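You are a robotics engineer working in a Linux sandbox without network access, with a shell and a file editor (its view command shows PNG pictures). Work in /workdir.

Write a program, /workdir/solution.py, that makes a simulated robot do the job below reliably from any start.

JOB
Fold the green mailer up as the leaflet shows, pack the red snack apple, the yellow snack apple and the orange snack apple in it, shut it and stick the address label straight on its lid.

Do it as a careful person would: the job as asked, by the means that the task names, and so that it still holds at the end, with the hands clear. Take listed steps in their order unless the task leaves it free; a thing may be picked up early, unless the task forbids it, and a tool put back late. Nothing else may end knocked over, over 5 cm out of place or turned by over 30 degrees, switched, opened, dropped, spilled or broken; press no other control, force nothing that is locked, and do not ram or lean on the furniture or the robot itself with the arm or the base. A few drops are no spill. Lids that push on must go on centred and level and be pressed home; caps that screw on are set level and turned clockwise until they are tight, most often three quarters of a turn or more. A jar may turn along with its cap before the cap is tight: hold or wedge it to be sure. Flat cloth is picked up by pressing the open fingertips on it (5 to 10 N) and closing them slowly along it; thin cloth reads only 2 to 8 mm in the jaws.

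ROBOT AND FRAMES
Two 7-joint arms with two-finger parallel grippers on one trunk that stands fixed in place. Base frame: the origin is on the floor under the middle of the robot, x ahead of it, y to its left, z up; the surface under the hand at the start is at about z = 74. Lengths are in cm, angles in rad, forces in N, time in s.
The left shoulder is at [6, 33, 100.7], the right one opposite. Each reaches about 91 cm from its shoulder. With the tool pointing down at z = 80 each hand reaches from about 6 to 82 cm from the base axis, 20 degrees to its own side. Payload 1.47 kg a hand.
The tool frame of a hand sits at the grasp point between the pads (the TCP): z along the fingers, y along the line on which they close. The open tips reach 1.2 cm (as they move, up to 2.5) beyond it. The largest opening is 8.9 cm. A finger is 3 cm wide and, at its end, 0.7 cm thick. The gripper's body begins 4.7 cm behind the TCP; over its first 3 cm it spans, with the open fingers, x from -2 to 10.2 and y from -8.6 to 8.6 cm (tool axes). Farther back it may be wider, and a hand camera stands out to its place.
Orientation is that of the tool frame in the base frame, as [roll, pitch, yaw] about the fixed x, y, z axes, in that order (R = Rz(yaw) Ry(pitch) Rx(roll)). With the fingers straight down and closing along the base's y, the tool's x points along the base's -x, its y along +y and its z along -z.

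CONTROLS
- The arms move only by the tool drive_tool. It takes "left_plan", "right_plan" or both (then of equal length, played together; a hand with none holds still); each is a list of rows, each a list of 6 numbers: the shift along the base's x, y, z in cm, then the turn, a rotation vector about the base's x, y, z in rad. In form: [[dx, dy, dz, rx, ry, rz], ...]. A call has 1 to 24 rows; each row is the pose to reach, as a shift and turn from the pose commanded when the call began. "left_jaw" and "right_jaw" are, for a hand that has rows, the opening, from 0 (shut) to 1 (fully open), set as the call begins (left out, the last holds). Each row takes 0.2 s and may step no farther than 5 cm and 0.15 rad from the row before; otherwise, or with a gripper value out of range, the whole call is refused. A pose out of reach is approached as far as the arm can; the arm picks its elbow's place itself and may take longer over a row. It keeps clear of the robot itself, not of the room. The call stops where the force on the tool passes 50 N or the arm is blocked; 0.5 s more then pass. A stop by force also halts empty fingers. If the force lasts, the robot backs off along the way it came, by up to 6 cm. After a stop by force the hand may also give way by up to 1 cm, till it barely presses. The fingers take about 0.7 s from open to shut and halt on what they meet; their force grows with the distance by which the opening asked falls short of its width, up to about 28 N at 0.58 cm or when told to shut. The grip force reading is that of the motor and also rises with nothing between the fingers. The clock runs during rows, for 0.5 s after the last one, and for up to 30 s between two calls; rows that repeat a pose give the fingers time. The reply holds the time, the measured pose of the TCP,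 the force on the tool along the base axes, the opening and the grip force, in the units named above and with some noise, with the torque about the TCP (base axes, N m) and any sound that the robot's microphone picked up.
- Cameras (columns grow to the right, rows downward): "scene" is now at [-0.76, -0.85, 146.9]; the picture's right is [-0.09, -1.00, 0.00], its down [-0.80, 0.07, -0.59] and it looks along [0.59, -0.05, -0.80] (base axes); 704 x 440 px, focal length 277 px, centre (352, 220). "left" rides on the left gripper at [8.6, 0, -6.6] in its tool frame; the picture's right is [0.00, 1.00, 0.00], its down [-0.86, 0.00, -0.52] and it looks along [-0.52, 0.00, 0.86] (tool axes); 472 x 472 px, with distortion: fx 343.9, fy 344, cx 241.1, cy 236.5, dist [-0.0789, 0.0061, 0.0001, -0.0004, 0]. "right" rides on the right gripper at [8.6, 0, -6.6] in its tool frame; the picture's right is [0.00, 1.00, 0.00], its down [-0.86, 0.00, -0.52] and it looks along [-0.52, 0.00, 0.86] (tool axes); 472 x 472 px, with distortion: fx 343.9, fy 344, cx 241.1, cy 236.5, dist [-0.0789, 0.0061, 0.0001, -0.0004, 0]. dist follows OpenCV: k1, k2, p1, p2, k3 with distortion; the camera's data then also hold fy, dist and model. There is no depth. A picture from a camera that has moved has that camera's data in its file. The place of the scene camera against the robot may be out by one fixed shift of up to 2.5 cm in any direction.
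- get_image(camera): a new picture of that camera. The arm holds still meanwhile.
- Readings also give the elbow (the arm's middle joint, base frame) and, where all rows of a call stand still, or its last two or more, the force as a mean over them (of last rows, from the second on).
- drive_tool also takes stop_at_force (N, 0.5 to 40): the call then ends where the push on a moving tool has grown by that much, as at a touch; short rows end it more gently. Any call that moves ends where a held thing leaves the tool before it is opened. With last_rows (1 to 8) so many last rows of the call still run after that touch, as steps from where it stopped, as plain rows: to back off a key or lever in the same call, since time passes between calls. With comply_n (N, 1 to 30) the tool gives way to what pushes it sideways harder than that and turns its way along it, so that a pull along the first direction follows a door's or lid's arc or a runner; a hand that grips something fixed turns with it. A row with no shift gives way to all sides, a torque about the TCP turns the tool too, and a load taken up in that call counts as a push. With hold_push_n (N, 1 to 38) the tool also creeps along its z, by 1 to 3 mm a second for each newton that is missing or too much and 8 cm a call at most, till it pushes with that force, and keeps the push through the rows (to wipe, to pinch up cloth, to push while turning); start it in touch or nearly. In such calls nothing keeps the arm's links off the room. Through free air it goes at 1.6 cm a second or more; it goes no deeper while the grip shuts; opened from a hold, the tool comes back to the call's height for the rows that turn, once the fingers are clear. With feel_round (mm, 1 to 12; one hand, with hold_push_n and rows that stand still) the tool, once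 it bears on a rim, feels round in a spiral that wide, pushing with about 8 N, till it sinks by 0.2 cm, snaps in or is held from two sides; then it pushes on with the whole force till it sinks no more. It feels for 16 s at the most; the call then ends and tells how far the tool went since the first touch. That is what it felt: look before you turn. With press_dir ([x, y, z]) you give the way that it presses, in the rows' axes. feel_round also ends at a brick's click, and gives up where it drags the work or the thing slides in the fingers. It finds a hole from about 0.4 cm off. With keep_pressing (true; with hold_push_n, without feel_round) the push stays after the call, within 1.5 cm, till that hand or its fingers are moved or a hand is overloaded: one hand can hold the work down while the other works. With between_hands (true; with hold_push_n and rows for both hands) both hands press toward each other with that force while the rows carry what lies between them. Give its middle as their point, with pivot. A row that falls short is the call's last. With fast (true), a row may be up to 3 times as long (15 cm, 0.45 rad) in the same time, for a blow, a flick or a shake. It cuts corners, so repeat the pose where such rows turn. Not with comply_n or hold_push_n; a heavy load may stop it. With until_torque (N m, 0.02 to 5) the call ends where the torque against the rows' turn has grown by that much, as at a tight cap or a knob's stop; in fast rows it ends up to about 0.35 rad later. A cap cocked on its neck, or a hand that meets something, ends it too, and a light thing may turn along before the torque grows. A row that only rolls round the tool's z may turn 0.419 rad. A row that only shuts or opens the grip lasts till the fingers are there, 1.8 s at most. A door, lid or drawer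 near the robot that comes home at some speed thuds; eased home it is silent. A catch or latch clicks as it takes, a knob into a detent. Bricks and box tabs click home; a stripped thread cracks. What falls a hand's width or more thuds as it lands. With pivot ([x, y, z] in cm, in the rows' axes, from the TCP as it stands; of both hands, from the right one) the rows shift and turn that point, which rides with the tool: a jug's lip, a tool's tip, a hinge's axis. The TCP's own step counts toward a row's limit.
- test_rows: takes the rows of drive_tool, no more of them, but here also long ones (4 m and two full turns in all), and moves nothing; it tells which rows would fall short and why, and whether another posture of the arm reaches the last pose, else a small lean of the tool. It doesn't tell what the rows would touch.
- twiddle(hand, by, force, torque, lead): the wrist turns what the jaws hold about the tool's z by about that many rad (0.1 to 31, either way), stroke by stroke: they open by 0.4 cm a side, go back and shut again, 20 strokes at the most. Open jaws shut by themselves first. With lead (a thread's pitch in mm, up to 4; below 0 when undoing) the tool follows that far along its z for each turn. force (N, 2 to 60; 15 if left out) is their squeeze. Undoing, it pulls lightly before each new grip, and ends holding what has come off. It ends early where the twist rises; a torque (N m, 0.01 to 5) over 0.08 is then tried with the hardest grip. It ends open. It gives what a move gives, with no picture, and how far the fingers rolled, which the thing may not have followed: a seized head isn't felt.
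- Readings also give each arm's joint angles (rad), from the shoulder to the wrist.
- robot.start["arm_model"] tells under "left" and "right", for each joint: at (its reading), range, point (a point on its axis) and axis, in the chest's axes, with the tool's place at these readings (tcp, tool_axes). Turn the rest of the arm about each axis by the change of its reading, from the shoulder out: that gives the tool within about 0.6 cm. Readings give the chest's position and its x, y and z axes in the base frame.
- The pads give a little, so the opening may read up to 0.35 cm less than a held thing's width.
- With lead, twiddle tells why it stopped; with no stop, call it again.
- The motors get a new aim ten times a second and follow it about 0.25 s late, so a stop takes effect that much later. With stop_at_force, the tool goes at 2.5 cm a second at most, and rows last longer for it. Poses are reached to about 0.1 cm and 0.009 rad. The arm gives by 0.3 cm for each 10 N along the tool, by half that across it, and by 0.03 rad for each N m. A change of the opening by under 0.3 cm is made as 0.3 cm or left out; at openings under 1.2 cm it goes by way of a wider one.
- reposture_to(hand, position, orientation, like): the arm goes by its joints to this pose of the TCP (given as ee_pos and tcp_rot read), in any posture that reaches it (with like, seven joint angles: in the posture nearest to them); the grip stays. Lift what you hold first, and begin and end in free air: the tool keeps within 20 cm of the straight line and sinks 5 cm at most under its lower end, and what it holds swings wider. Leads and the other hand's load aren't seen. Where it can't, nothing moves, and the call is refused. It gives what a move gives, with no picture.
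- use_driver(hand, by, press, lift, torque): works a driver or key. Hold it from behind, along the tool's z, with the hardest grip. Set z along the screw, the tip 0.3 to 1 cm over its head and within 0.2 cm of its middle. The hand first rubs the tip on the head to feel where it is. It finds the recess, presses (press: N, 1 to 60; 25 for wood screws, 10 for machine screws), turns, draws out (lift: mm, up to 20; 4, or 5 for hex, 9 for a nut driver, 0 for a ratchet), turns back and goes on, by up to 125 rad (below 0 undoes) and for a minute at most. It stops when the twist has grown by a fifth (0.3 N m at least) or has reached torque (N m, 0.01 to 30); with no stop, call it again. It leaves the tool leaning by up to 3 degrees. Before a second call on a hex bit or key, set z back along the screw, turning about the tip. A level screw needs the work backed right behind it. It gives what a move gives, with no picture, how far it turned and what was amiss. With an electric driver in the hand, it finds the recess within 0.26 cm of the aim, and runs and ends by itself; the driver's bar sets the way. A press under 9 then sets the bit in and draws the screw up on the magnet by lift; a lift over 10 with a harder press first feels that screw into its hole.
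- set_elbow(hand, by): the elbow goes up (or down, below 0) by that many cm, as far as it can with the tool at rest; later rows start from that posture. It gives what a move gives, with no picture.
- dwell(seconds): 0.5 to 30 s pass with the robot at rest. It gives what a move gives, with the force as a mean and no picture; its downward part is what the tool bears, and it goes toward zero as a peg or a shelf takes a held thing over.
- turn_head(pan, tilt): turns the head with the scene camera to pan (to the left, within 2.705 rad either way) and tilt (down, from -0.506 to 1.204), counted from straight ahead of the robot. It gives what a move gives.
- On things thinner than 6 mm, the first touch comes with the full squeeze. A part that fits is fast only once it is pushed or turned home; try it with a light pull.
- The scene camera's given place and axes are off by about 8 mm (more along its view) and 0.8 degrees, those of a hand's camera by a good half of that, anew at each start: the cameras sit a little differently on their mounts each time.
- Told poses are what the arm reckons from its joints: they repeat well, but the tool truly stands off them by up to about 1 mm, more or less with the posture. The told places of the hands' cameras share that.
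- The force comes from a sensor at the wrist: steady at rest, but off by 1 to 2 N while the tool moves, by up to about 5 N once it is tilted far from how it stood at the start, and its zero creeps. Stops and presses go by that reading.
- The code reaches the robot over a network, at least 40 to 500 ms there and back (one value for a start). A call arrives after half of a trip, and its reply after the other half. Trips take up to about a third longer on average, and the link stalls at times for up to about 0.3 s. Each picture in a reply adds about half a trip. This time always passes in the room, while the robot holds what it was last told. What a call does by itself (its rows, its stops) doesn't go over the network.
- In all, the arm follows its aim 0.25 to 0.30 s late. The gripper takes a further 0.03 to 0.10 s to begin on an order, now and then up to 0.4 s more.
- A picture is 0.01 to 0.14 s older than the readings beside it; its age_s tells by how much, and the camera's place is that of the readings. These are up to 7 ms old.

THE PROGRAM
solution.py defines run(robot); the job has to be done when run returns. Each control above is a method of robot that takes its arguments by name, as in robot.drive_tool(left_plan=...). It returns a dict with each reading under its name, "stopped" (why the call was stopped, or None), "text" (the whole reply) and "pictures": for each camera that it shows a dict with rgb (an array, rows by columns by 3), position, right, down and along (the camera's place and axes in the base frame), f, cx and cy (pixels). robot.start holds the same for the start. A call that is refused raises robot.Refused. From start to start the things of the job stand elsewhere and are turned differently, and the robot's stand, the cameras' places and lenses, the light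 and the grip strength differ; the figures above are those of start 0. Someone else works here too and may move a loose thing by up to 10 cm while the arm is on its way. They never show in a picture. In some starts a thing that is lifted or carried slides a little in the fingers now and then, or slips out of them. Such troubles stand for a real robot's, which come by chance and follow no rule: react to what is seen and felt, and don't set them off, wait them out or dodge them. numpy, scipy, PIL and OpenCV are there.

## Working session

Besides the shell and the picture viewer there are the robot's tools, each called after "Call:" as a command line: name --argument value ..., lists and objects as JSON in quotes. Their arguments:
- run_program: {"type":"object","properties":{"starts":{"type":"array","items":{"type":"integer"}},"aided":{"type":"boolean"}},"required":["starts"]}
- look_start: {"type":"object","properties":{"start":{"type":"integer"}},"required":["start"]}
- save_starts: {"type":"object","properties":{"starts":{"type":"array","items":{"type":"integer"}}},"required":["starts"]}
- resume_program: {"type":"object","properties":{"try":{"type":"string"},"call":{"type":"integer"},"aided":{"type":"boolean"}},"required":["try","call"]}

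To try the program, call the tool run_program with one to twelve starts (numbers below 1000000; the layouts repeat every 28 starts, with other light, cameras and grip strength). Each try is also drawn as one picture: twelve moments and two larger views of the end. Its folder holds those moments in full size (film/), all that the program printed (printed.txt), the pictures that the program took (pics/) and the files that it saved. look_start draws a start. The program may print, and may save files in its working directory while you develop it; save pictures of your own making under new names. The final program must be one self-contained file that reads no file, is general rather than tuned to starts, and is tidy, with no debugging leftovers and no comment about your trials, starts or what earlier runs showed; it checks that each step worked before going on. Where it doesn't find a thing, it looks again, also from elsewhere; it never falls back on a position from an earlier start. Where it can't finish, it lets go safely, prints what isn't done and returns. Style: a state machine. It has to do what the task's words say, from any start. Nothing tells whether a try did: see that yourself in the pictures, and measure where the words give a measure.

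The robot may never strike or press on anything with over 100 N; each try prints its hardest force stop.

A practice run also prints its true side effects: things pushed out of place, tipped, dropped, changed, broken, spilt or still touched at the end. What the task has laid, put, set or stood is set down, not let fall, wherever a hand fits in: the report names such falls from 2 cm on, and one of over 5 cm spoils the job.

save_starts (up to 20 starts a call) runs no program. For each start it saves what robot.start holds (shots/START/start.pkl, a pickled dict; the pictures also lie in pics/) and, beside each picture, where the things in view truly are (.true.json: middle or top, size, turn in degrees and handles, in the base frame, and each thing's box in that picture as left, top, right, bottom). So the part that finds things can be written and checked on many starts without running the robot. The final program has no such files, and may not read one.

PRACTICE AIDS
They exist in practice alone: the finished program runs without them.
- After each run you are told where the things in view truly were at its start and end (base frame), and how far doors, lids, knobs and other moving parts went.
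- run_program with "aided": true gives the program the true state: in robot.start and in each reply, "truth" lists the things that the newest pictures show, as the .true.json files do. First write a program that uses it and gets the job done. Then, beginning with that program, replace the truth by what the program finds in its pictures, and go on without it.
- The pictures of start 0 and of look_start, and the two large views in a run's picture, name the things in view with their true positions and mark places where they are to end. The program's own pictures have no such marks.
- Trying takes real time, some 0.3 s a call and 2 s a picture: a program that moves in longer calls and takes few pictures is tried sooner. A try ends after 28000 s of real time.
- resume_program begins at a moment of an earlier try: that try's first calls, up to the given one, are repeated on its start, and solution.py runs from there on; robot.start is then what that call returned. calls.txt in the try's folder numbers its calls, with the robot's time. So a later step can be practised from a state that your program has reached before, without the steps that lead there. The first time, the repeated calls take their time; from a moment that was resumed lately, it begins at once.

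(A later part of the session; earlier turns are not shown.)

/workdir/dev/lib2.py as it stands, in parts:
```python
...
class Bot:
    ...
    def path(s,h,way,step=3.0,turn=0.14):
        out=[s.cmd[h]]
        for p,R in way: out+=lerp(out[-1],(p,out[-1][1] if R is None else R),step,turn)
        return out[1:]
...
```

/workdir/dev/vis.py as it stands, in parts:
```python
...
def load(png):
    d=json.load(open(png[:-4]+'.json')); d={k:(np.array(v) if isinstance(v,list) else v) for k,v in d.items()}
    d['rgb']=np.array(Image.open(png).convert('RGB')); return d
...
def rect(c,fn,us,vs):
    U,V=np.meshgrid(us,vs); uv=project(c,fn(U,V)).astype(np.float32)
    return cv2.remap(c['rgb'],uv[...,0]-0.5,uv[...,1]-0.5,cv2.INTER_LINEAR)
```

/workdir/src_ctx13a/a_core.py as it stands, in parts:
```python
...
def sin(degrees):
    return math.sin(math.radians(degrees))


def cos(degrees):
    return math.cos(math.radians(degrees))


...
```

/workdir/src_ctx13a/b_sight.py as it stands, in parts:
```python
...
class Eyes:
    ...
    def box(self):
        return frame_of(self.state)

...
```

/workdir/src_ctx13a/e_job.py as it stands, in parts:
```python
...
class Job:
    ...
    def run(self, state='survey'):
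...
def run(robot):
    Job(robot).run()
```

```bash
cd /workdir; cat src/e_job.py
```

```text
# ---------------------------------------------------------------- the job

class Job:
    """The state machine. Each state does one step and checks it; the next one follows unless it names another."""

    TRIES = 6

    def __init__(self, robot):
        self.robot, self.bot = robot, Bot(robot, self.clearance)
        self.eyes, (self.left, self.right) = Eyes(self.bot), self.bot.arms
        self.mishaps = Trouble, robot.Refused, ValueError, IndexError, cv2.error
        self.room = self.plan = None
        self.worker, self.holder, self.hold_at = self.right, None, None
        self.apples, self.packed, self.load = [], 0, None
        self.pinch, self.labelled = None, False
        left, right = (lambda step, arm=arm: functools.partial(step, arm) for arm in self.bot.arms)
        self.states = {
            'survey': self.survey, 'slide': self.slide, 'back wall': self.back_wall, 'front wall': self.front_wall,
            'right ears': right(self.ears), 'left ears': left(self.ears),
            'left flap': left(self.flap), 'left latch': left(self.latch),
            'right flap': right(self.flap), 'right latch': right(self.latch),
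            'place': self.place, 'pack': self.pack, 'right wing': self.right_wing, 'left wing': self.left_wing,
            'tuck': self.tuck, 'crease': self.crease, 'shut': self.shut,
            'peel': self.peel, 'stick': self.stick, 'smooth': self.smooth}

    def run(self, state='survey'):
        names, failures = [*self.states, 'done'], collections.Counter()
        while state != 'done':
            try:
                for arm in self.bot.arms:
                    if arm.twisted and arm is not self.holder:
                        self.stand_aside(arm)
                state = self.states[state]() or names[names.index(state) + 1]
            except self.mishaps as trouble:
                print(f'{state}: {trouble}')
                failures[state] += 1
                self.back_off()
                if failures[state] == self.TRIES:
                    self.put_label_back()
                    print('Not done:', ', '.join(names[names.index(state):-1]))
                    return
                state = getattr(trouble, 'back_to', None) or state
        print('The mailer is folded, packed, shut and labelled.')

    # Moving about and looking.

    def clearance(self, arm, points):
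        """How near points of this arm's hand come to anything that is known."""
        other = self.bot.other(arm)
        gaps = [apart(points, hand_points(other.pose, other.gap)) - 5]
        gaps += [apart(points, [(*apple, TABLE + APPLE)]) - APPLE for apple in self.apples]
        if self.room:
            gaps += [self.room.clearance(points), apart(points, MAILER.surface(self.eyes.state))]
        return min(gaps)

    def stand_aside(self, *arms):
        for arm in arms or self.bot.arms:
            if arm is self.holder:
                self.let_go()
            try:
                if norm(arm.aim.p - aside(arm).p) > 2:
                    arm.travel(aside(arm))
            except Trouble:
                if not arm.twisted or arm.pose.p[2] < TABLE + 30:
                    raise
            if arm.twisted:
                self.untwist(arm)

    def untwist(self, arm):
        """Turns shoulder and wrist back, at a pose where the upper arm stands upright."""
        upright = aside(arm) + 15 * X
        with self.careful():
            arm.move(upright)
            arm.raise_elbow(20)
        with self.careful():
            arm.swing_to(upright)
        arm.move(aside(arm))

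    def look(self, hand, *loose):
        self.worker = hand
        lookout(hand, self.eyes.box)
        return self.eyes.track([hand], loose)

    def approach(self, poise, arms, *loose):
        """Goes to poses near the mailer and looks, till the mailer lies where it was expected."""
        for _ in range(3):
            expected = self.eyes.box
            poise(expected)
            if self.eyes.track(arms, loose).near(expected, 1.5, 5):
                return self.eyes.box
        raise Trouble('the mailer does not stay in its place')

    def angle(self, hinge):
        return self.eyes.state[hinge]

    def expect(self, hinge, low, high, back_to=None):
        if not low <= self.angle(hinge) <= high:
            name = hinge if isinstance(hinge, str) else f'{"right" if hinge[1] > 0 else "left"} {hinge[0]}'
            raise Trouble(f'the {name} panel stands at {self.angle(hinge):.0f} degrees', back_to)

    def careful(self):
        return contextlib.suppress(*self.mishaps)

    def back_off(self):
        """Takes the hands away, sets a carried apple down and looks at what has become of the mailer."""
        for arm in self.bot.arms:
            if arm is not self.holder and arm.pose.p[2] < TABLE + 26:
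                with self.careful():
                    if arm.gap < 2 and not (self.pinch and arm is self.left):
                        arm.grip(3)
                    arm.move(arm.aim.back(8), arm.aim.back(10) + 4 * UP)
        with self.careful():
            if self.holder:
                self.let_go()
        with self.careful():
            if self.load:
                self.park('pack' if self.angle(('outer', 1)) > 80 else 'slide')
        with self.careful():
            self.stand_aside()
            if self.plan:
                self.eyes.track([])
        with self.careful():
            if self.plan:
                self.look(self.worker)
                self.stand_aside()

    def put_label_back(self):
        if self.pinch:
            with self.careful():
                grip = label_grip(self.room.feeder, self.pinch) + UP
                self.left.travel(grip + 10 * UP)
                self.left.move(grip, step=1)
                self.left.grip(4)
                self.left.move(grip.back(8))
                self.stand_aside()

    # Holding the mailer by its lid.

    def hold(self, arm, station):
        if self.holder is not arm:
            if self.holder:
                self.stand_aside(self.holder)
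            self.bring_in_reach(arm, station)
            box = self.approach(lambda box: poise_at_lid(arm, box, self.angle('back'), self.angle('lid')),
                                [arm], 'back')
            self.holder, self.hold_at = arm, (box, self.angle('back'), self.angle('lid'))
            grip_lid(arm, *self.hold_at)
        if not 0.12 < arm.gap < 0.6:
            raise Trouble('the lid is not between the fingers')
        if not station.near(self.hold_at[0], 3, 8):
            self.stand_aside(self.bot.other(arm))
        arm.move(lid_grip(arm, station, *self.hold_at[1:]), step=1.5)
        self.hold_at = (station, *self.hold_at[1:])
        self.eyes.state = placed(self.eyes.state, station)

    def bring_in_reach(self, arm, station):
        """Tows the empty mailer nearer if its lid is too far away."""
        for _ in range(3):
            box = self.eyes.box
            if self.packed or box.x < station.x or arm.kinematics.follows(
                    way_to_lid(arm, box, self.angle('back'), self.angle('lid')), 0):
                return
            self.stand_aside(self.bot.other(arm))
            tow(arm, self.look(arm), min(box.x - station.x + 1.5, 6))
            self.look(arm)

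    def let_go(self):
        """Eases the back wall to where it will stay by itself, and leaves the lid."""
        arm, self.holder = self.holder, None
        for shape in (self.eyes.state, *self.eyes.shapes):
            shape['wing', 1] = min(shape['wing', 1], LID_CREASED['wing', 1])
            if shape['back'] > 80 > max(shape['outer', 1], shape['outer', -1]):
                shape.update(BACK_UP)
        if self.hold_at and 0.12 < arm.gap < 0.6:
            box, back, lid = self.hold_at
            angles = np.linspace(back, self.angle('back'), 5)
            with self.careful():
                arm.move(*[lid_grip(arm, box, angle, lid) for angle in angles], step=1.5)
        leave_lid(arm)

    def ready(self, stage, *loose):
        """Makes room for a stage, brings the mailer there by its lid and looks at it.
        If it is not where the hand has put it, the lid has slid in the fingers and is gripped anew."""
        self.clear_way(stage)
        hand, station = self.plan.hands[stage], self.plan.stations[stage]
        self.hold(self.bot.other(hand), station)
        if not self.look(hand, *loose).near(station, 0.8, 2.2):
            self.let_go()
            self.hold(self.bot.other(hand), station)
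            self.look(hand, *loose)
        return self.eyes.box

    # The other things on the table.

    def inside(self, apple):
        return self.angle(('outer', 1)) > 80 and (np.abs(self.eyes.box.local((*apple, 0))[:2]) < (10, 6.5)).all()

    def loose_apples(self, view):
        return [apple for apple in spot_apples(view, self.eyes.state)
                if self.room.on_table(apple) and not self.inside(apple)]

    def find_apples(self):
        """Looks for the apples that are not packed: with the head, and then with the hands."""
        self.stand_aside(self.right)
        self.apples = self.loose_apples(self.eyes.view('scene'))
        for arm, (x, y) in itertools.product((self.right, self.left), ((12, -45), (32, -40), (32, -12), (8, -15))):
            if len(self.apples) + self.packed >= 3:
                return
            pose = viewpoint(arm, self.room, vec(self.room.edge(0) + x, y * arm.side, TABLE), 130, 30)
            if pose:
                self.stand_aside()
                arm.travel(pose, gap=OPEN)
                self.apples += [apple for apple in self.loose_apples(self.eyes.view(arm.name))
                                if all(norm(apple - known) > 4 for known in self.apples)]
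        if len(self.apples) + self.packed < 3:
            raise Trouble('an apple is missing')

    def check_table(self, stage):
        """Looks whether an apple or the feeder has been moved. If so, finds it and plans anew. Gives the picture."""
        view = self.eyes.view('scene')
        feeder_moved = feeder_has_left(view, placed(self.eyes.state, self.room.feeder), self.bot.arms)
        if len(self.apples) + self.packed < 3 or self.apples and any(
                all(norm(apple - known) > 4 for known in self.apples) for apple in self.loose_apples(view)):
            self.find_apples()
        if feeder_moved:
            self.stand_aside()
            if label := spot_label(self.eyes.view('scene'), self.eyes.state):
                self.room.feeder = frame_of(label)
                self.plan.lay_out(stage, None if stage == 'slide' else self.eyes.box)
        return view

    def reachable(self, arm, poses):
        """The first of these poses at an apple that the arm reaches from above without touching anything."""
        return next((pose for pose in poses if self.clearance(arm, np.concatenate(
            [hand_points(pose.back(distance), OPEN) for distance in (0, 2, 5)])) > 0.8
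            and arm.kinematics.follows([pose + 11 * UP, pose.back(6), pose])), None)

    def grip_for(self, apple, tool, off):
        """An arm that can take this apple and its pose there, or None."""
        return next(((arm, grip) for arm in (self.right, self.left)
                     if (grip := self.reachable(arm, apple_grips(arm, apple, tool, off)))), None)

    def pick(self, choice, tool, off=0.0):
        """Takes the first of these apples that a hand can get at, after a close look at it."""
        known = self.apples
        for apple in choice:
            self.apples = [other for other in known if other is not apple]
            if way := self.grip_for(apple, tool, off):
                break
        for _ in range(3):
            if not way:
                raise Trouble('an apple is out of reach')
            arm, grip = way
            if arm is self.left:
                self.stand_aside()
            elif arm is self.holder:
                self.let_go()
            arm.travel(grip + 11 * UP, gap=OPEN)
            seen = [place for place in self.loose_apples(self.eyes.view(arm.name))
                    if all(norm(place - other) > 3 for other in self.apples)]
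            if not seen:
                raise Trouble('an apple is not where it was')
            place = min(seen, key=lambda place: norm(place - apple))
            shift, apple = vec(*(place - apple), 0), place
            if norm(shift) < 2:
                self.load = arm, grip.R
                take_apple(arm, grip + shift)
                return self.check_load()
            way = self.grip_for(apple, tool, off)
        raise Trouble('an apple does not stay in its place')

    def check_load(self):
        arm = self.load[0]
        if not 4.3 < arm.gap < 6.3:
            self.load = None
            raise Trouble('there is no apple in the hand')
        return arm

    def park(self, stage):
        arm, tool = self.check_load(), self.load[1]
        for place in self.plan.parking_places(arm.pose.p[:2], self.apples, stage)[:60]:
            put = self.reachable(arm, apple_grips(arm, place, tool, leans=[0]))
            if put:
                arm.travel(put + 9 * UP)
                set_apple_down(self.check_load(), put, 2.5, 2.5)
                self.load, self.apples = None, self.apples + [place]
                arm.move(put + 11 * UP)
                return
        raise Trouble('there is no place to park an apple')

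    def clear_way(self, stage):
        """Parks the apples that stand where a stage needs room."""
        self.check_table(stage)
        while blocking := [apple for apple in self.apples if not self.plan.free_stages(apple, stage)]:
            self.pick(sorted(blocking, key=lambda apple: apple[1]), axes(-UP, X))
            self.park(stage)

    # The states that fold the box.

    def survey(self):
        """Finds everything, and the errors of the cameras, and plans the work."""
        for arm in self.bot.arms:
            with self.careful():
                arm.swing_to(aside(arm))
        self.stand_aside()
        for pan, tilt in ((None, None), (-0.1, 0.9), (0.3, 0.8), (-0.4, 0.8)):
            if tilt:
                self.robot.turn_head(pan=pan, tilt=tilt)
            views = [self.eyes.view('scene')]
            blank, label = spot_blank(views[0], self.eyes.state), spot_label(views[0], self.eyes.state)
            if blank and label:
                break
        else:
            raise Trouble('the blank or the label is not in sight')
        self.eyes.state.update(blank)
        self.room = Room(views[0], self.eyes.state, label, spot_apples(views[0], self.eyes.state))
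        for arm in self.bot.arms:
            for heading, height in ((205, 27), (320, 20), (80, 27)):
                if pose := viewpoint(arm, self.room, self.eyes.box.point(*PIVOT), heading, height):
                    arm.travel(pose, gap=OPEN)
                    views.append(self.eyes.view(arm.name))
            self.stand_aside(arm)
        self.eyes.calibrate(views)
        label = spot_label(views[0], self.eyes.state) or label
        self.room = Room(views[0], self.eyes.state, label, spot_apples(views[0], self.eyes.state))
        self.find_apples()
        self.plan = Plan(self.bot, self.room)

    def slide(self):
        """Brings the flat blank to the table's edge, with its lid away from the robot."""
        self.check_table('slide')
        strokes = self.plan.slide(self.eyes.box)
        self.clear_way('slide')
        for fingers, way in strokes:
            self.stand_aside()
            blank = self.approach(functools.partial(poise_at_notches, self.bot, fingers), self.bot.arms)
            if not blank.near(way[0], 3, 8):
                raise Trouble('the blank is not where it should be')
            steer_blank(self.bot, fingers, blend(blank, way[1]) + way[2:])
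            self.eyes.state = placed(self.eyes.state, way[-1])
            self.eyes.track(self.bot.arms)
        if not self.eyes.box.near(self.plan.stations['back wall'], 1.5, 4):
            raise Trouble('the blank did not follow the fingers')

    def back_wall(self):
        if self.angle('back') < 40:
            self.clear_way('back wall')
            hand = self.plan.hands['back wall']
            helper = self.bot.other(hand)
            blank = self.approach(functools.partial(poise_at_tuck, hand, helper), [helper])
            if not blank.near(self.plan.stations['back wall'], 2, 6) and self.angle('back') < 10:
                raise Trouble('the blank has been moved', 'slide')
            self.eyes.foresee(BACK_UP, {'back': 25}, loose=['back'])
            get_under_tuck(hand, helper, blank, 12.8 + self.room.edge(blank.y) - blank.x)
            sweep_back_wall(hand, helper, blank)
            self.eyes.track([helper])
        self.expect('back', 40, 75)

    def front_wall(self):
        self.clear_way('front wall')
        hand, station = self.plan.hands['front wall'], self.plan.stations['front wall']
        helper = self.bot.other(hand)
        if not self.look(hand, 'front').near(station, 2.5, 6):
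            self.hold(hand, station)
            self.let_go()
            self.look(hand, 'front')
        if self.angle('front') < 40:
            pin_base(helper, self.eyes.box, 2.5)
            blank = self.eyes.track([hand])
            self.eyes.foresee({'front': 52}, {'front': 20}, loose=['front'])
            raise_front_wall(hand, blank)
            poise_at_front_wall(hand, blank)
            self.eyes.track([hand])
            self.expect('front', 40, 110)
        for force in (27, 31, 35):
            if self.angle('front') < 88.5:
                blank = self.eyes.box
                self.eyes.foresee(FRONT_UP, {'front': 70}, loose=['front', 'back'])
                pin_base(helper, blank, 4.3)
                poise_at_front_wall(hand, blank)
                fold_front_wall(hand, helper, blank, force)
                self.look(hand)
        self.expect('front', 84, 110)

    def ears(self, hand):
        box = self.ready(f'{hand.name} ears')
        done, ears = ears_in(hand.side), [('front ear', hand.side), ('back ear', hand.side)]
        self.eyes.foresee(done, {**done, ears[0]: -41}, {**done, ears[1]: 0}, loose=['front'])
        fold_ears(hand, box, self.hold_at[1])
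        self.look(hand)
        for ear in ears:
            self.expect(ear, 80, 105)

    def curl(self, hand):
        return self.angle(('top', hand.side)) + self.angle(('inner', hand.side))

    def stand_front_wall(self, hand):
        """A front wall that leans out lifts its ears into the side flap's way."""
        for angle in (86, 88):
            if self.angle('front') < 84.5:
                self.eyes.foresee({'front': angle}, loose=['front'])
                nudge_front_wall(hand, self.eyes.box, angle)
                self.look(hand)

    def flap(self, hand):
        """Raises a side flap and curls it over the ears."""
        side = hand.side
        if self.curl(hand) < 35:
            self.ready(f'{hand.name} flap', 'front')
            self.stand_front_wall(hand)
            box, hold_at = self.eyes.box, self.hold_at
            self.eyes.foresee({**raised(side), 'back': 88, 'lid': 3}, {**flap(side, 30, 0, 0), 'back': 88, 'lid': 3},
                              loose=[('outer', side), ('inner', side)])
            self.hold_at = (hold_at[0], 89, 2)
            raise_side(hand, self.holder, box, *hold_at)
            self.look(hand)
        if self.curl(hand) < 35:
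            raise Trouble('the side flap is not curled')

    def latch(self, hand):
        """Latches the side flap inside the box, where its tabs click into the floor."""
        side, clicks = hand.side, self.bot.clicks
        if self.angle(('outer', side)) < 80:
            self.ready(f'{hand.name} latch', 'front', ('outer', side), ('inner', side))
            self.stand_front_wall(hand)
            hold_at, self.hold_at = self.hold_at, (self.hold_at[0], 89, 2)
            stand_back_wall(self.holder, *hold_at)
            self.eyes.state.update(back=88, lid=3)
            box = self.eyes.track([hand])
            self.eyes.foresee(latched(side), sprung(side), loose=['front'])
            latch_side(hand, box, self.curl(hand) > 78)
            box = self.look(hand)
            for _ in range(2):
                if self.angle(('outer', side)) > 80:
                    self.eyes.foresee({}, sprung(side))
                    seat_side(hand, box)
                    box = self.look(hand)
                if self.bot.clicks > clicks:
                    break
        self.expect(('outer', side), 85, 95)

    # The states that pack the box and shut it.

    def place(self):
        """Sets the box where it is to be packed, and sees that both sides hold by themselves."""
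        self.ready('pack')
        self.stand_aside(self.left)
        self.eyes.foresee({}, sprung(1), sprung(-1), loose=['back'])
        self.look(self.right)
        for arm in self.bot.arms:
            self.expect(('outer', arm.side), 85, 95, f'{arm.name} latch')

    def pack(self):
        """Counts the apples in the box, and puts the next one, red before yellow before orange, where there is room."""
        self.stand_aside(self.left)
        box = self.approach(functools.partial(look_inside, self.right), [self.right])
        packed = [box.local((*apple, 0))[:2] for apple in spot_apples(self.eyes.views[1], self.eyes.state)
                  if self.inside(apple)]
        self.packed = len(packed)
        if self.packed >= 3:
            self.apples = []
            return None
        self.stand_aside()
        view = self.check_table('pack')
        apples = sorted(self.apples, key=functools.partial(yellowness, view, self.eyes.state), reverse=self.packed > 0)
        slot = max(SLOTS, key=lambda slot: min([4.5] + [norm(apple - slot[:2]) for apple in packed]))
        arm = self.pick(apples, slot_pose(box, slot).R, slot[2])
        box = self.approach(lambda box: arm.travel(over_slot(box, slot)), [])
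        set_apple_down(self.check_load(), slot_pose(box, slot), 7.5, 0.7)
        self.load = None
        arm.move(over_slot(box, slot))
        return 'pack'

    def wing(self, hand, box):
        hinge = 'wing', hand.side
        self.eyes.foresee({hinge: 95}, {hinge: 45})
        fold_wing(hand, box)
        self.look(hand)
        self.expect(hinge, 80, 110)

    def right_wing(self):
        self.wing(self.right, self.ready('close'))

    def hold_wing(self):
        """Hands the mailer over to the right hand, which holds the lid together with its wing."""
        if self.holder is not self.right:
            grip_wing(self.right, self.look(self.right))
            if self.holder:
                self.let_go()
            self.holder, self.hold_at = self.right, None
            self.eyes.state.update({'back': 90, 'lid': 0, ('wing', 1): 172})
        if not 0.4 < self.right.gap < 1.2:
            self.let_go()
            raise Trouble('the wing is not between the fingers')
        return self.look(self.left)

    def left_wing(self):
        self.wing(self.left, self.hold_wing())

    def tuck(self):
        box = self.hold_wing()
        self.eyes.foresee(TUCK_CREASED, {'tuck': 30}, loose=['tuck'])
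        fold_tuck(self.left, box)
        self.look(self.left)
        self.expect('tuck', 40, 80)

    def crease(self):
        if self.angle('lid') < 15 or self.holder:
            box = self.hold_wing()
            self.eyes.state['wing', 1] = LID_CREASED['wing', 1]
            self.eyes.foresee(LID_CREASED, loose=['lid'])
            self.holder = None
            crease_lid(self.right, box)
            self.look(self.right)
        self.expect('lid', 15, 60)
        if self.angle('lid') < 38 and self.angle(('wing', 1)) > 100:
            self.eyes.state['wing', 1] = 95
            square_wing(self.left, self.eyes.box)

    def shut(self):
        if self.angle('lid') < 86:
            lookout(self.left, self.eyes.box)
            box = self.look(self.right)
            ways = (backstop(self.left, box, lean) for lean in (0.35, 0.27, 0.2, 0.14))
            backing = next((way for way in ways if self.left.kinematics.follows(way, 0.05)), None)
            if not backing:
                raise Trouble('the back of the box is out of reach')
            self.eyes.foresee(SHUT, AJAR, loose=['lid'])
            shut_lid(self.right, self.left, box, backing)
            self.look(self.right)
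        self.expect('lid', 86, 105)
        return 'smooth' if self.labelled else None

    # The states that label it.

    def fit_label(self, label, views):
        state, count = LABEL.fit({**self.eyes.state, **label}, {'x': 1, 'y': 1, 'yaw': 4}, views, 'dark')
        if count < 12:
            raise Trouble('the label does not look as expected')
        return frame_of(state)

    def peel(self):
        self.stand_aside()
        views = [self.eyes.view('scene')]
        label = spot_label(views[0], self.eyes.state)
        if not label:
            raise Trouble('the label is not on its feeder')
        self.room.feeder = frame_of(label)
        if pose := viewpoint(self.left, self.room, self.room.feeder.point(0, 0, FEEDER_TOP), 230, 17):
            self.left.travel(pose, gap=OPEN)
            views.append(self.eyes.view('left'))
        feeder = self.room.feeder = self.fit_label(label, views)
        pinch = self.plan.pinches(self.eyes.box)[0]
        poise_at_label(self.left, feeder, pinch)
        if not self.fit_label(placed({}, feeder), [self.eyes.view('scene'), self.eyes.view('left')]).near(feeder, 1, 5):
            raise Trouble('the feeder has been moved')
        peel_label(self.left, feeder, pinch)
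        self.pinch = pinch

    def hanging_label(self, spot):
        """Looks at the label as it hangs over the lid. Tells how it sits in the fingers and bends, or None."""
        root = ORIGIN.carried(label_grip(Frame(0, 0, 0), self.pinch, 0), self.left.pose)
        views = [self.eyes.view('scene'), self.eyes.view('left')]
        for heading in (25, 100):
            if pose := viewpoint(self.right, self.room, spot.point(0, 0, LID_TOP + 4), heading, 18):
                self.right.travel(pose, gap=0)
                views.append(self.eyes.view('right'))
        spreads = {'x': 0.5, 'y': 0.5, 'yaw': 6, 'droop': 6, 'sag': 5, 'curl': 2}
        guess = {**self.eyes.state, **HANGING, 'root': root}
        state, count = LABEL.fit(guess, spreads, views, 'card', (24, 14, 8, 4, 3))
        return {key: state[key] for key in HANGING} if count >= 20 else None

    def stick(self):
        if self.labelled:
            return
        spot = label_spot(self.look(self.right))
        hover_label(self.left, spot, self.pinch)
        held = self.hanging_label(spot)
        if not held and self.left.gap < 0.015:
            self.pinch = None
            raise Trouble('the label is not in the fingers', 'peel')
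        if not label_spot(self.eyes.track([self.right])).near(spot, 1, 4):
            raise Trouble('the mailer has been moved')
        pinch, self.pinch, self.labelled = self.pinch, None, True
        lay_label(self.left, self.right, spot, pinch, held or HANGING)

    def smooth(self):
        """Presses the label down all over, and looks at the finished mailer."""
        self.stand_aside(self.left)
        self.eyes.foresee({}, AJAR, loose=['lid'])
        spot = label_spot(self.look(self.right))
        self.expect('lid', 78, 105, 'shut')
        smooth_label(self.right, spot)
        look_inside(self.right, self.eyes.box)
        spot = label_spot(self.eyes.track([self.right]))
        state, count = LABEL.fit(placed({**self.eyes.state, 'root': ORIGIN + (LID_TOP - FEEDER_TOP) * UP}, spot),
                                 {'x': 1, 'y': 1, 'yaw': 5}, self.eyes.views, 'card')
        self.stand_aside()
        if count < 15:
            raise Trouble('the label is not seen on the lid')
        if not frame_of(state).near(spot, 1.5, 4):
            print('The label is not quite straight or not quite in its place.')


def run(robot):
    Job(robot).run()
```

```bash
cd /workdir; cat dev/vis.py | head -60; cat runs/066_start140/pics/595_right.json
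```

```text
import numpy as np, cv2, json, pickle
from PIL import Image
def load(png):
    d=json.load(open(png[:-4]+'.json')); d={k:(np.array(v) if isinstance(v,list) else v) for k,v in d.items()}
    d['rgb']=np.array(Image.open(png).convert('RGB')); return d
def project(c,P):
    Q=(np.asarray(P,float)-c['position'])@np.column_stack([c['right'],c['down'],c['along']])
    z=np.maximum(Q[...,2],1e-3); x=Q[...,0]/z; y=Q[...,1]/z
    if 'dist' in c:
        k1,k2,p1,p2,k3=c['dist']; r=np.minimum(x*x+y*y,2.5); g=1+r*(k1+r*(k2+r*k3))
        x,y=x*g+2*p1*x*y+p2*(r+2*x*x),y*g+p1*(r+2*y*y)+2*p2*x*y
    return np.stack([c['cx']+c['f']*x,c['cy']+c.get('fy',c['f'])*y],-1)
def rect(c,fn,us,vs):
    U,V=np.meshgrid(us,vs); uv=project(c,fn(U,V)).astype(np.float32)
    return cv2.remap(c['rgb'],uv[...,0]-0.5,uv[...,1]-0.5,cv2.INTER_LINEAR)
{"position": [40.86, -18.25, 100.05], "right": [-0.9837, 0.1803, -0.0004], "down": [0.1546, 0.8448, 0.5123], "along": [0.0928, 0.5038, -0.8589], "f": 343.9, "cx": 241.1, "cy": 236.5, "fy": 344.0, "dist": [-0.0789, 0.0061, 0.0001, -0.0004, 0], "model": "radial", "age_s": 0.053}
```

```bash
cd /workdir; cat > dev/skew.py <<'EOF'
"""Independent measure of the label on the lid in the last right-hand picture: rectify on z=81, fit rectangles."""
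import sys,glob; sys.path.insert(0,'dev')
from vis import *
from PIL import ImageDraw
tiles=[]
for r in sys.argv[2:]:
    c=load(sorted(glob.glob(r+'/pics/*_right.png'))[-1])
    t=(81-c['position'][2])/c['along'][2]; mid=c['position']+t*c['along']
    a=np.radians(-100); Xa=np.array([np.cos(a),np.sin(a),0]); Ya=np.array([-np.sin(a),np.cos(a),0])
    S=20
    us=np.arange(-16,14,1/S); vs=np.arange(10,-10,-1/S)
    im=rect(c,lambda U,V: mid+U[...,None]*Xa+V[...,None]*Ya,us,vs)
    f=im.astype(float); s=f.sum(-1)+1
    green=(f[...,1]/s>0.42)&(f[...,1]>1.25*f[...,0])&(f[...,2]>0.9*f[...,0])&(s>60)
    green=cv2.morphologyEx(green.astype(np.uint8),cv2.MORPH_OPEN,np.ones((3,3)))
    g2=cv2.morphologyEx(green,cv2.MORPH_CLOSE,np.ones((13,13)))
    n,lab,st,_=cv2.connectedComponentsWithStats(g2); k=1+st[1:,4].argmax(); box=(lab==k)
    hull=np.zeros_like(g2); cv2.fillConvexPoly(hull,cv2.convexHull(np.argwhere(box)[:,::-1].astype(np.int32)),1)
    pale=((hull>0)&(green==0)&(f.min(-1)>0.55*np.percentile(f.min(-1)[hull>0],90))).astype(np.uint8)
    pale=cv2.morphologyEx(pale,cv2.MORPH_OPEN,np.ones((5,5)))
    n,lab,st,_=cv2.connectedComponentsWithStats(pale); k=1+st[1:,4].argmax()
    P=np.argwhere(lab==k)[:,::-1].astype(np.float32)
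    # back edges (top of the picture) of label and lid, as lines
    def top(mask,lo,hi):
        xs=np.arange(int(lo),int(hi)); ys=mask[:,xs].argmax(0); p=np.polyfit(xs,ys,1)
        for _ in range(3):
            ok=np.abs(np.polyval(p,xs)-ys)<2.5; p=np.polyfit(xs[ok],ys[ok],1)
        return p
    x0,x1=P[:,0].min(),P[:,0].max()
    pl=top(lab==k,x0+15,x1-15); pb=top(box,x0-60,x1+25)
    (cx,cy),(w,h),ang=cv2.minAreaRect(P)
    xm=(x0+x1)/2; row=box[int(cy)-60]; bx=np.flatnonzero(row)
    print(r[5:],'skew %.1f deg'%np.degrees(np.arctan(pl[0])-np.arctan(pb[0])),'label %.1fx%.1f'%(w/S,h/S),
          'back margin %.2f'%((np.polyval(pl,xm)-np.polyval(pb,xm))/S),'left/right margins %.1f %.1f'%((x0-bx[0])/S,(bx[-1]-x1)/S))
    T=Image.fromarray(im).resize((330,220),Image.LANCZOS); ImageDraw.Draw(T).text((3,3),r[5:],fill=(255,0,0)); tiles.append(T)
W=Image.new('RGB',(330*4,220*((len(tiles)+3)//4)))
for k,T in enumerate(tiles): W.paste(T,(330*(k%4),220*(k//4)))
W.save(sys.argv[1])
EOF
python3 dev/skew.py dev/m.png runs/066_start*
cat > dev/packed.py <<'EOF'
"""For each run, the hand picture that shows most apple colour inside green, late in the run."""
import sys,glob,numpy as np
from PIL import Image,ImageDraw
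runs=sys.argv[2:]; S=330
W=Image.new('RGB',(S*4,S*((len(runs)+3)//4)))
for k,r in enumerate(runs):
    fs=sorted(glob.glob(r+'/pics/*_right.png'))[-9:-5]
    def score(f):
        a=np.array(Image.open(f).convert('RGB')).astype(float); return ((a[...,0]>1.8*a[...,2])&(a[...,0]>80)&(a[...,0]>a[...,1])).sum()
    fs=sorted(glob.glob(r+'/pics/*_right.png'))[-14:-5]
    f=max(fs,key=score)
    im=Image.open(f).convert('RGB').resize((S,S),Image.LANCZOS)
    ImageDraw.Draw(im).text((3,3),r.split('/')[-1]+' '+f.split('/')[-1],fill=(255,0,0))
    W.paste(im,(S*(k%4),S*(k//4)))
W.save(sys.argv[1])
EOF
python3 dev/packed.py dev/m2.png runs/066_start*
```

```text
Traceback (most recent call last):
  File "/workdir/dev/skew.py", line 30, in <module>
    pl=top(lab==k,x0+15,x1-15); pb=top(box,x0-60,x1+25)
  File "/workdir/dev/skew.py", line 25, in top
    xs=np.arange(int(lo),int(hi)); ys=mask[:,xs].argmax(0); p=np.polyfit(xs,ys,1)
                                                              ~~~~~~~~~~^^^^^^^^^
TypeError: expected non-empty vector for x
```

View /workdir/dev/m2.png

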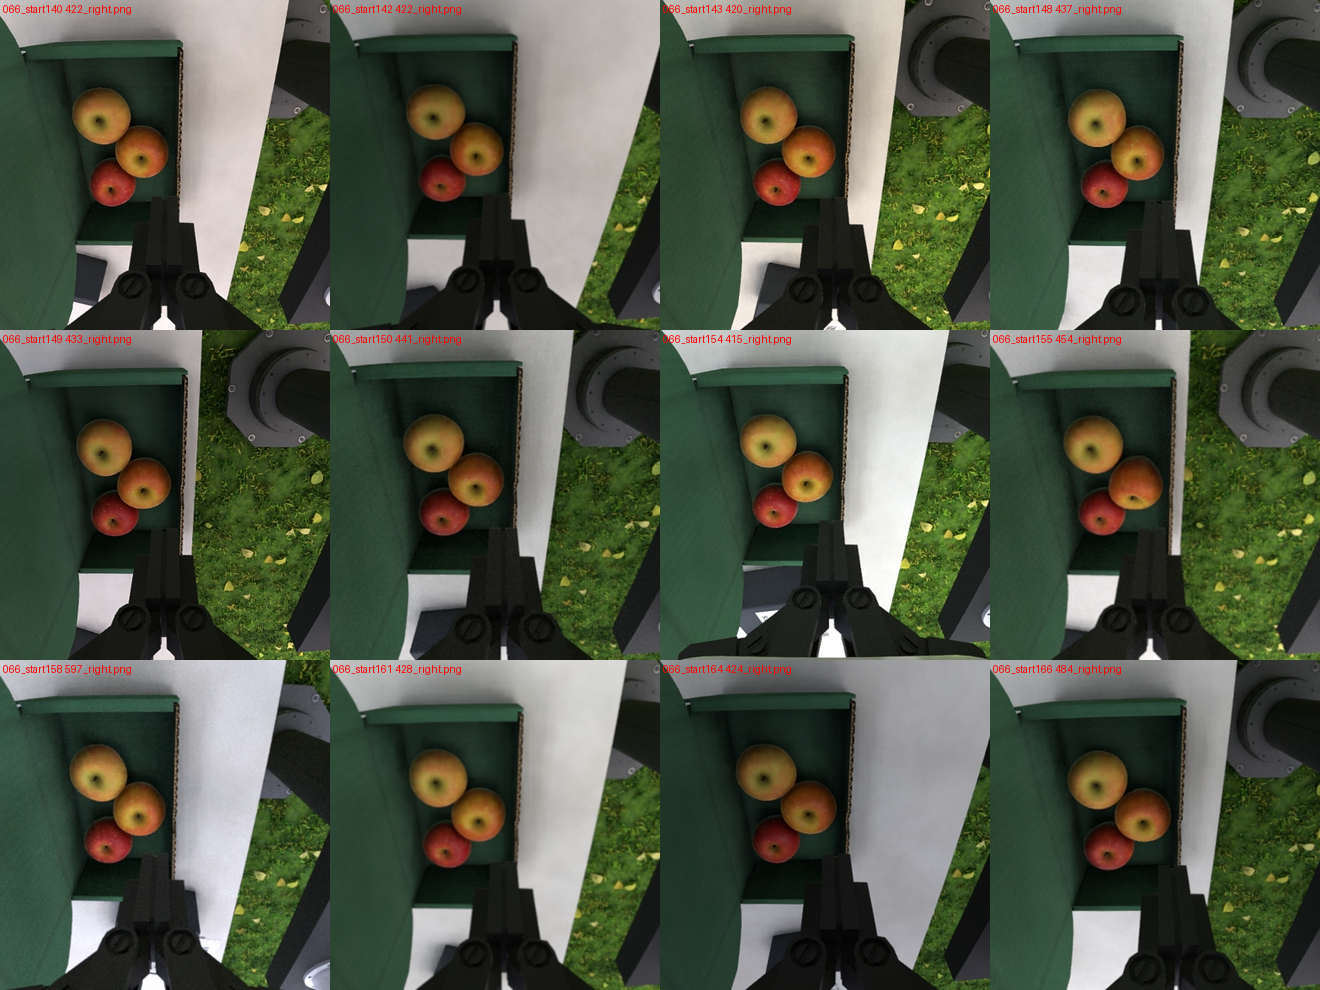

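View /workdir/dev/m.png

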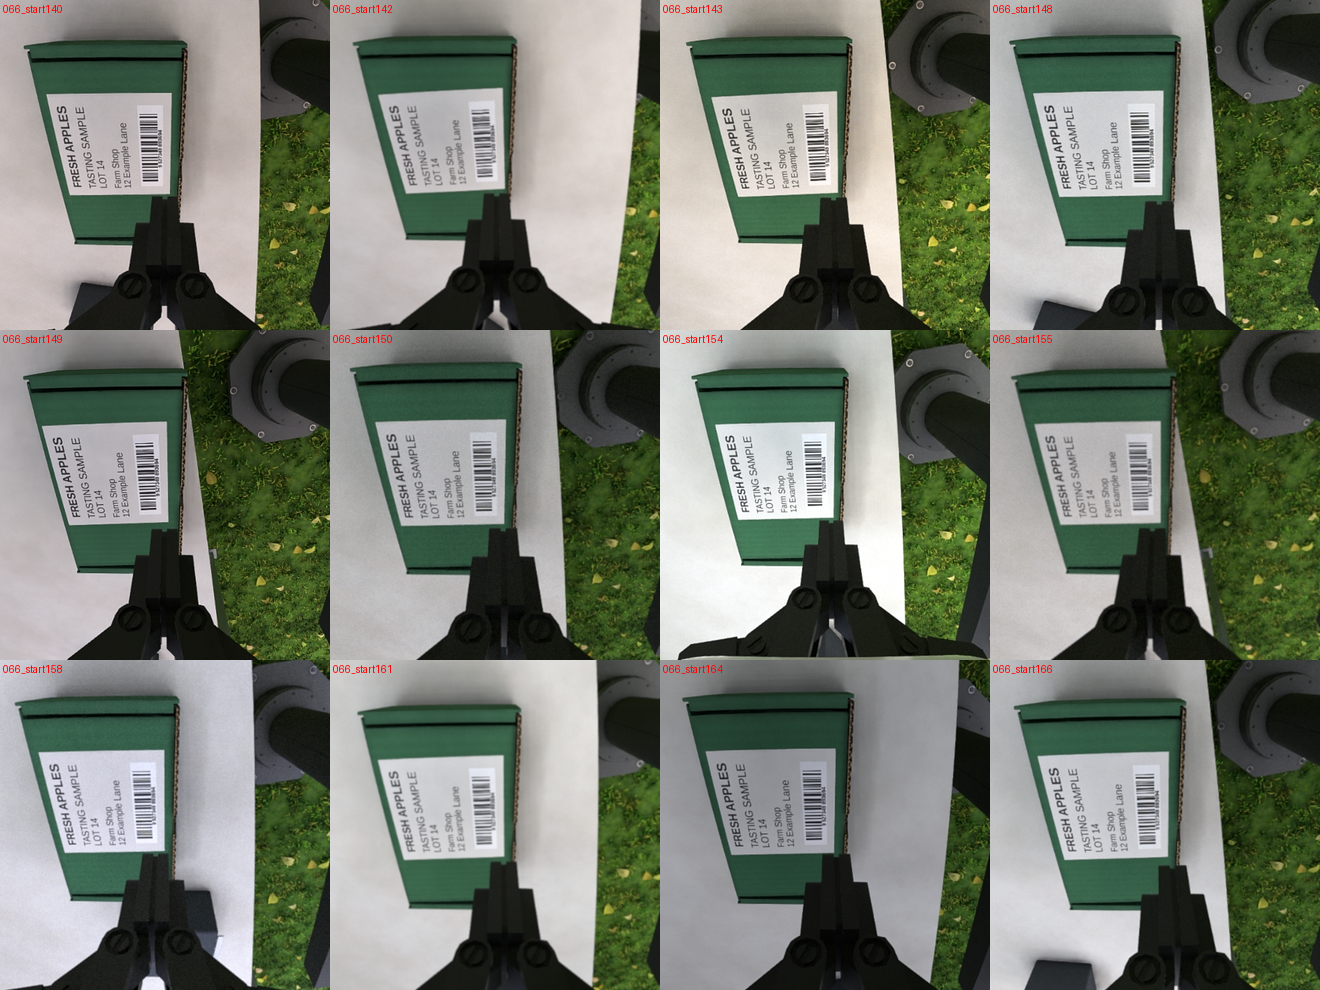

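```bash
cd /workdir; python3 - <<'EOF'
s=open('dev/skew.py').read()
s=s.replace("""    hull=np.zeros_like(g2); cv2.fillConvexPoly(hull,cv2.convexHull(np.argwhere(box)[:,::-1].astype(np.int32)),1)""",
"""    box=np.isin(lab,[j for j in range(1,n) if st[j,4]>0.25*st[k,4] and st[j,1]<150])
    hull=np.zeros_like(g2); cv2.fillConvexPoly(hull,cv2.convexHull(np.argwhere(box)[:,::-1].astype(np.int32)),1)""")
s=s.replace("    # back edges","    Image.fromarray(np.vstack([im,np.dstack([box*255,pale*255,hull*255]).astype(np.uint8)])).save('dev/dbg.png')\n    # back edges")
open('dev/skew.py','w').write(s)
EOF
python3 dev/skew.py dev/m.png runs/066_start*
```

```text
066_start140 skew 1.4 deg label 10.2x10.2 back margin 0.11 left/right margins 6.6 2.0
066_start142 skew -0.0 deg label 10.0x10.1 back margin 0.55 left/right margins 6.0 3.9
066_start143 skew 0.4 deg label 10.2x10.2 back margin 0.72 left/right margins 6.6 4.1
066_start148 skew -44.7 deg label 10.5x10.4 back margin -11.29 left/right margins 7.0 4.0/workdir/dev/skew.py:29: RankWarning: Polyfit may be poorly conditioned
  ok=np.abs(np.polyval(p,xs)-ys)<2.5; p=np.polyfit(xs[ok],ys[ok],1)
Traceback (most recent call last):
  File "/workdir/dev/skew.py", line 32, in <module>
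    pl=top(lab==k,x0+15,x1-15); pb=top(box,x0-60,x1+25)
                                   ~~~^^^^^^^^^^^^^^^^^
  File "/workdir/dev/skew.py", line 29, in top
    ok=np.abs(np.polyval(p,xs)-ys)<2.5; p=np.polyfit(xs[ok],ys[ok],1)
                                          ~~~~~~~~~~^^^^^^^^^^^^^^^^^
TypeError: expected non-empty vector for x
```

```bash
cd /workdir; cat > dev/skew.py <<'EOF'
"""Independent measure of the label on the lid in the last right-hand picture: rectify on z=81, fit lines."""
import sys,glob; sys.path.insert(0,'dev')
from vis import *
from PIL import ImageDraw
tiles=[]
for r in sys.argv[2:]:
    c=load(sorted(glob.glob(r+'/pics/*_right.png'))[-1])
    t=(81-c['position'][2])/c['along'][2]; mid=c['position']+t*c['along']
    a=np.radians(-100); Xa=np.array([np.cos(a),np.sin(a),0]); Ya=np.array([-np.sin(a),np.cos(a),0])
    S=20
    us=np.arange(-16,14,1/S); vs=np.arange(13,-7,-1/S)
    im=rect(c,lambda U,V: mid+U[...,None]*Xa+V[...,None]*Ya,us,vs)
    red=cv2.GaussianBlur(im[...,0].astype(np.float32),(0,0),1.0)
    n,lab,st,ce=cv2.connectedComponentsWithStats((red>0.62*np.percentile(red,80)).astype(np.uint8))
    k=min((j for j in range(1,n)),key=lambda j:abs(st[j,2]-204)+abs(st[j,3]-204))
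    x0,y0,w,h=st[k,:4]
    gy=np.gradient(red,axis=0)
    def line(xs,lo,hi,sign):
        ys=np.array([lo+np.argmax(sign*gy[lo:hi,x]) for x in xs]); p=np.array([0,np.median(ys)])
        for tol in (8,4,2,1.5):
            ok=np.abs(np.polyval(p,xs)-ys)<tol; p=np.polyfit(xs[ok],ys[ok],1)
        return p
    pl=line(np.arange(x0+12,x0+w-12),y0-6,y0+12,1)
    pb=line(np.arange(x0-80,x0+w+35),max(y0-45,0),y0+6,-1)
    xm=x0+w/2; row=red[y0+40]; dark=np.flatnonzero(row<0.5*np.percentile(red,80))
    right=dark[(dark>x0+w)&(dark<x0+w+100)].max()
    print(r[5:],'skew %.1f deg'%np.degrees(np.arctan(pl[0])-np.arctan(pb[0])),'size %.1fx%.1f'%(w/S,h/S),
          'back margin %.2f'%((np.polyval(pl,xm)-np.polyval(pb,xm))/S),'to right end %.1f'%((right-x0-w)/S))
    T=Image.fromarray(im); d=ImageDraw.Draw(T)
    for p,col in ((pl,'red'),(pb,'blue')): d.line([(0,np.polyval(p,0)),(600,np.polyval(p,600))],fill=col)
    T=T.resize((330,220),Image.LANCZOS); ImageDraw.Draw(T).text((3,3),r[5:],fill=(255,0,0)); tiles.append(T)
W=Image.new('RGB',(330*4,220*((len(tiles)+3)//4)))
for k,T in enumerate(tiles): W.paste(T,(330*(k%4),220*(k//4)))
W.save(sys.argv[1])
EOF
python3 dev/skew.py dev/m.png runs/066_start*
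```

```text
066_start140 skew 0.1 deg size 10.2x10.3 back margin 0.79 to right end 3.8
066_start142 skew -2.2 deg size 10.1x10.0 back margin 1.06 to right end 4.0
066_start143 skew -2.0 deg size 10.3x10.2 back margin 1.02 to right end 4.2
066_start148 skew -0.1 deg size 10.6x10.6 back margin 0.74 to right end 4.0
066_start149 skew -0.5 deg size 10.3x10.2 back margin 0.42 to right end 3.8
066_start150 skew 0.1 deg size 10.6x10.5 back margin 0.80 to right end 4.0
066_start154 skew -0.2 deg size 9.5x9.8 back margin 0.86 to right end 4.0
066_start155 skew -0.0 deg size 10.3x10.6 back margin 0.76 to right end 3.8
066_start158 skew -0.1 deg size 10.1x10.3 back margin 0.76 to right end 3.9
066_start161 skew -1.0 deg size 10.3x10.3 back margin 0.67 to right end 3.8
066_start164 skew 0.1 deg size 10.4x10.4 back margin 0.67 to right end 4.0
066_start166 skew -0.4 deg size 10.8x10.8 back margin 0.79 to right end 3.9
```

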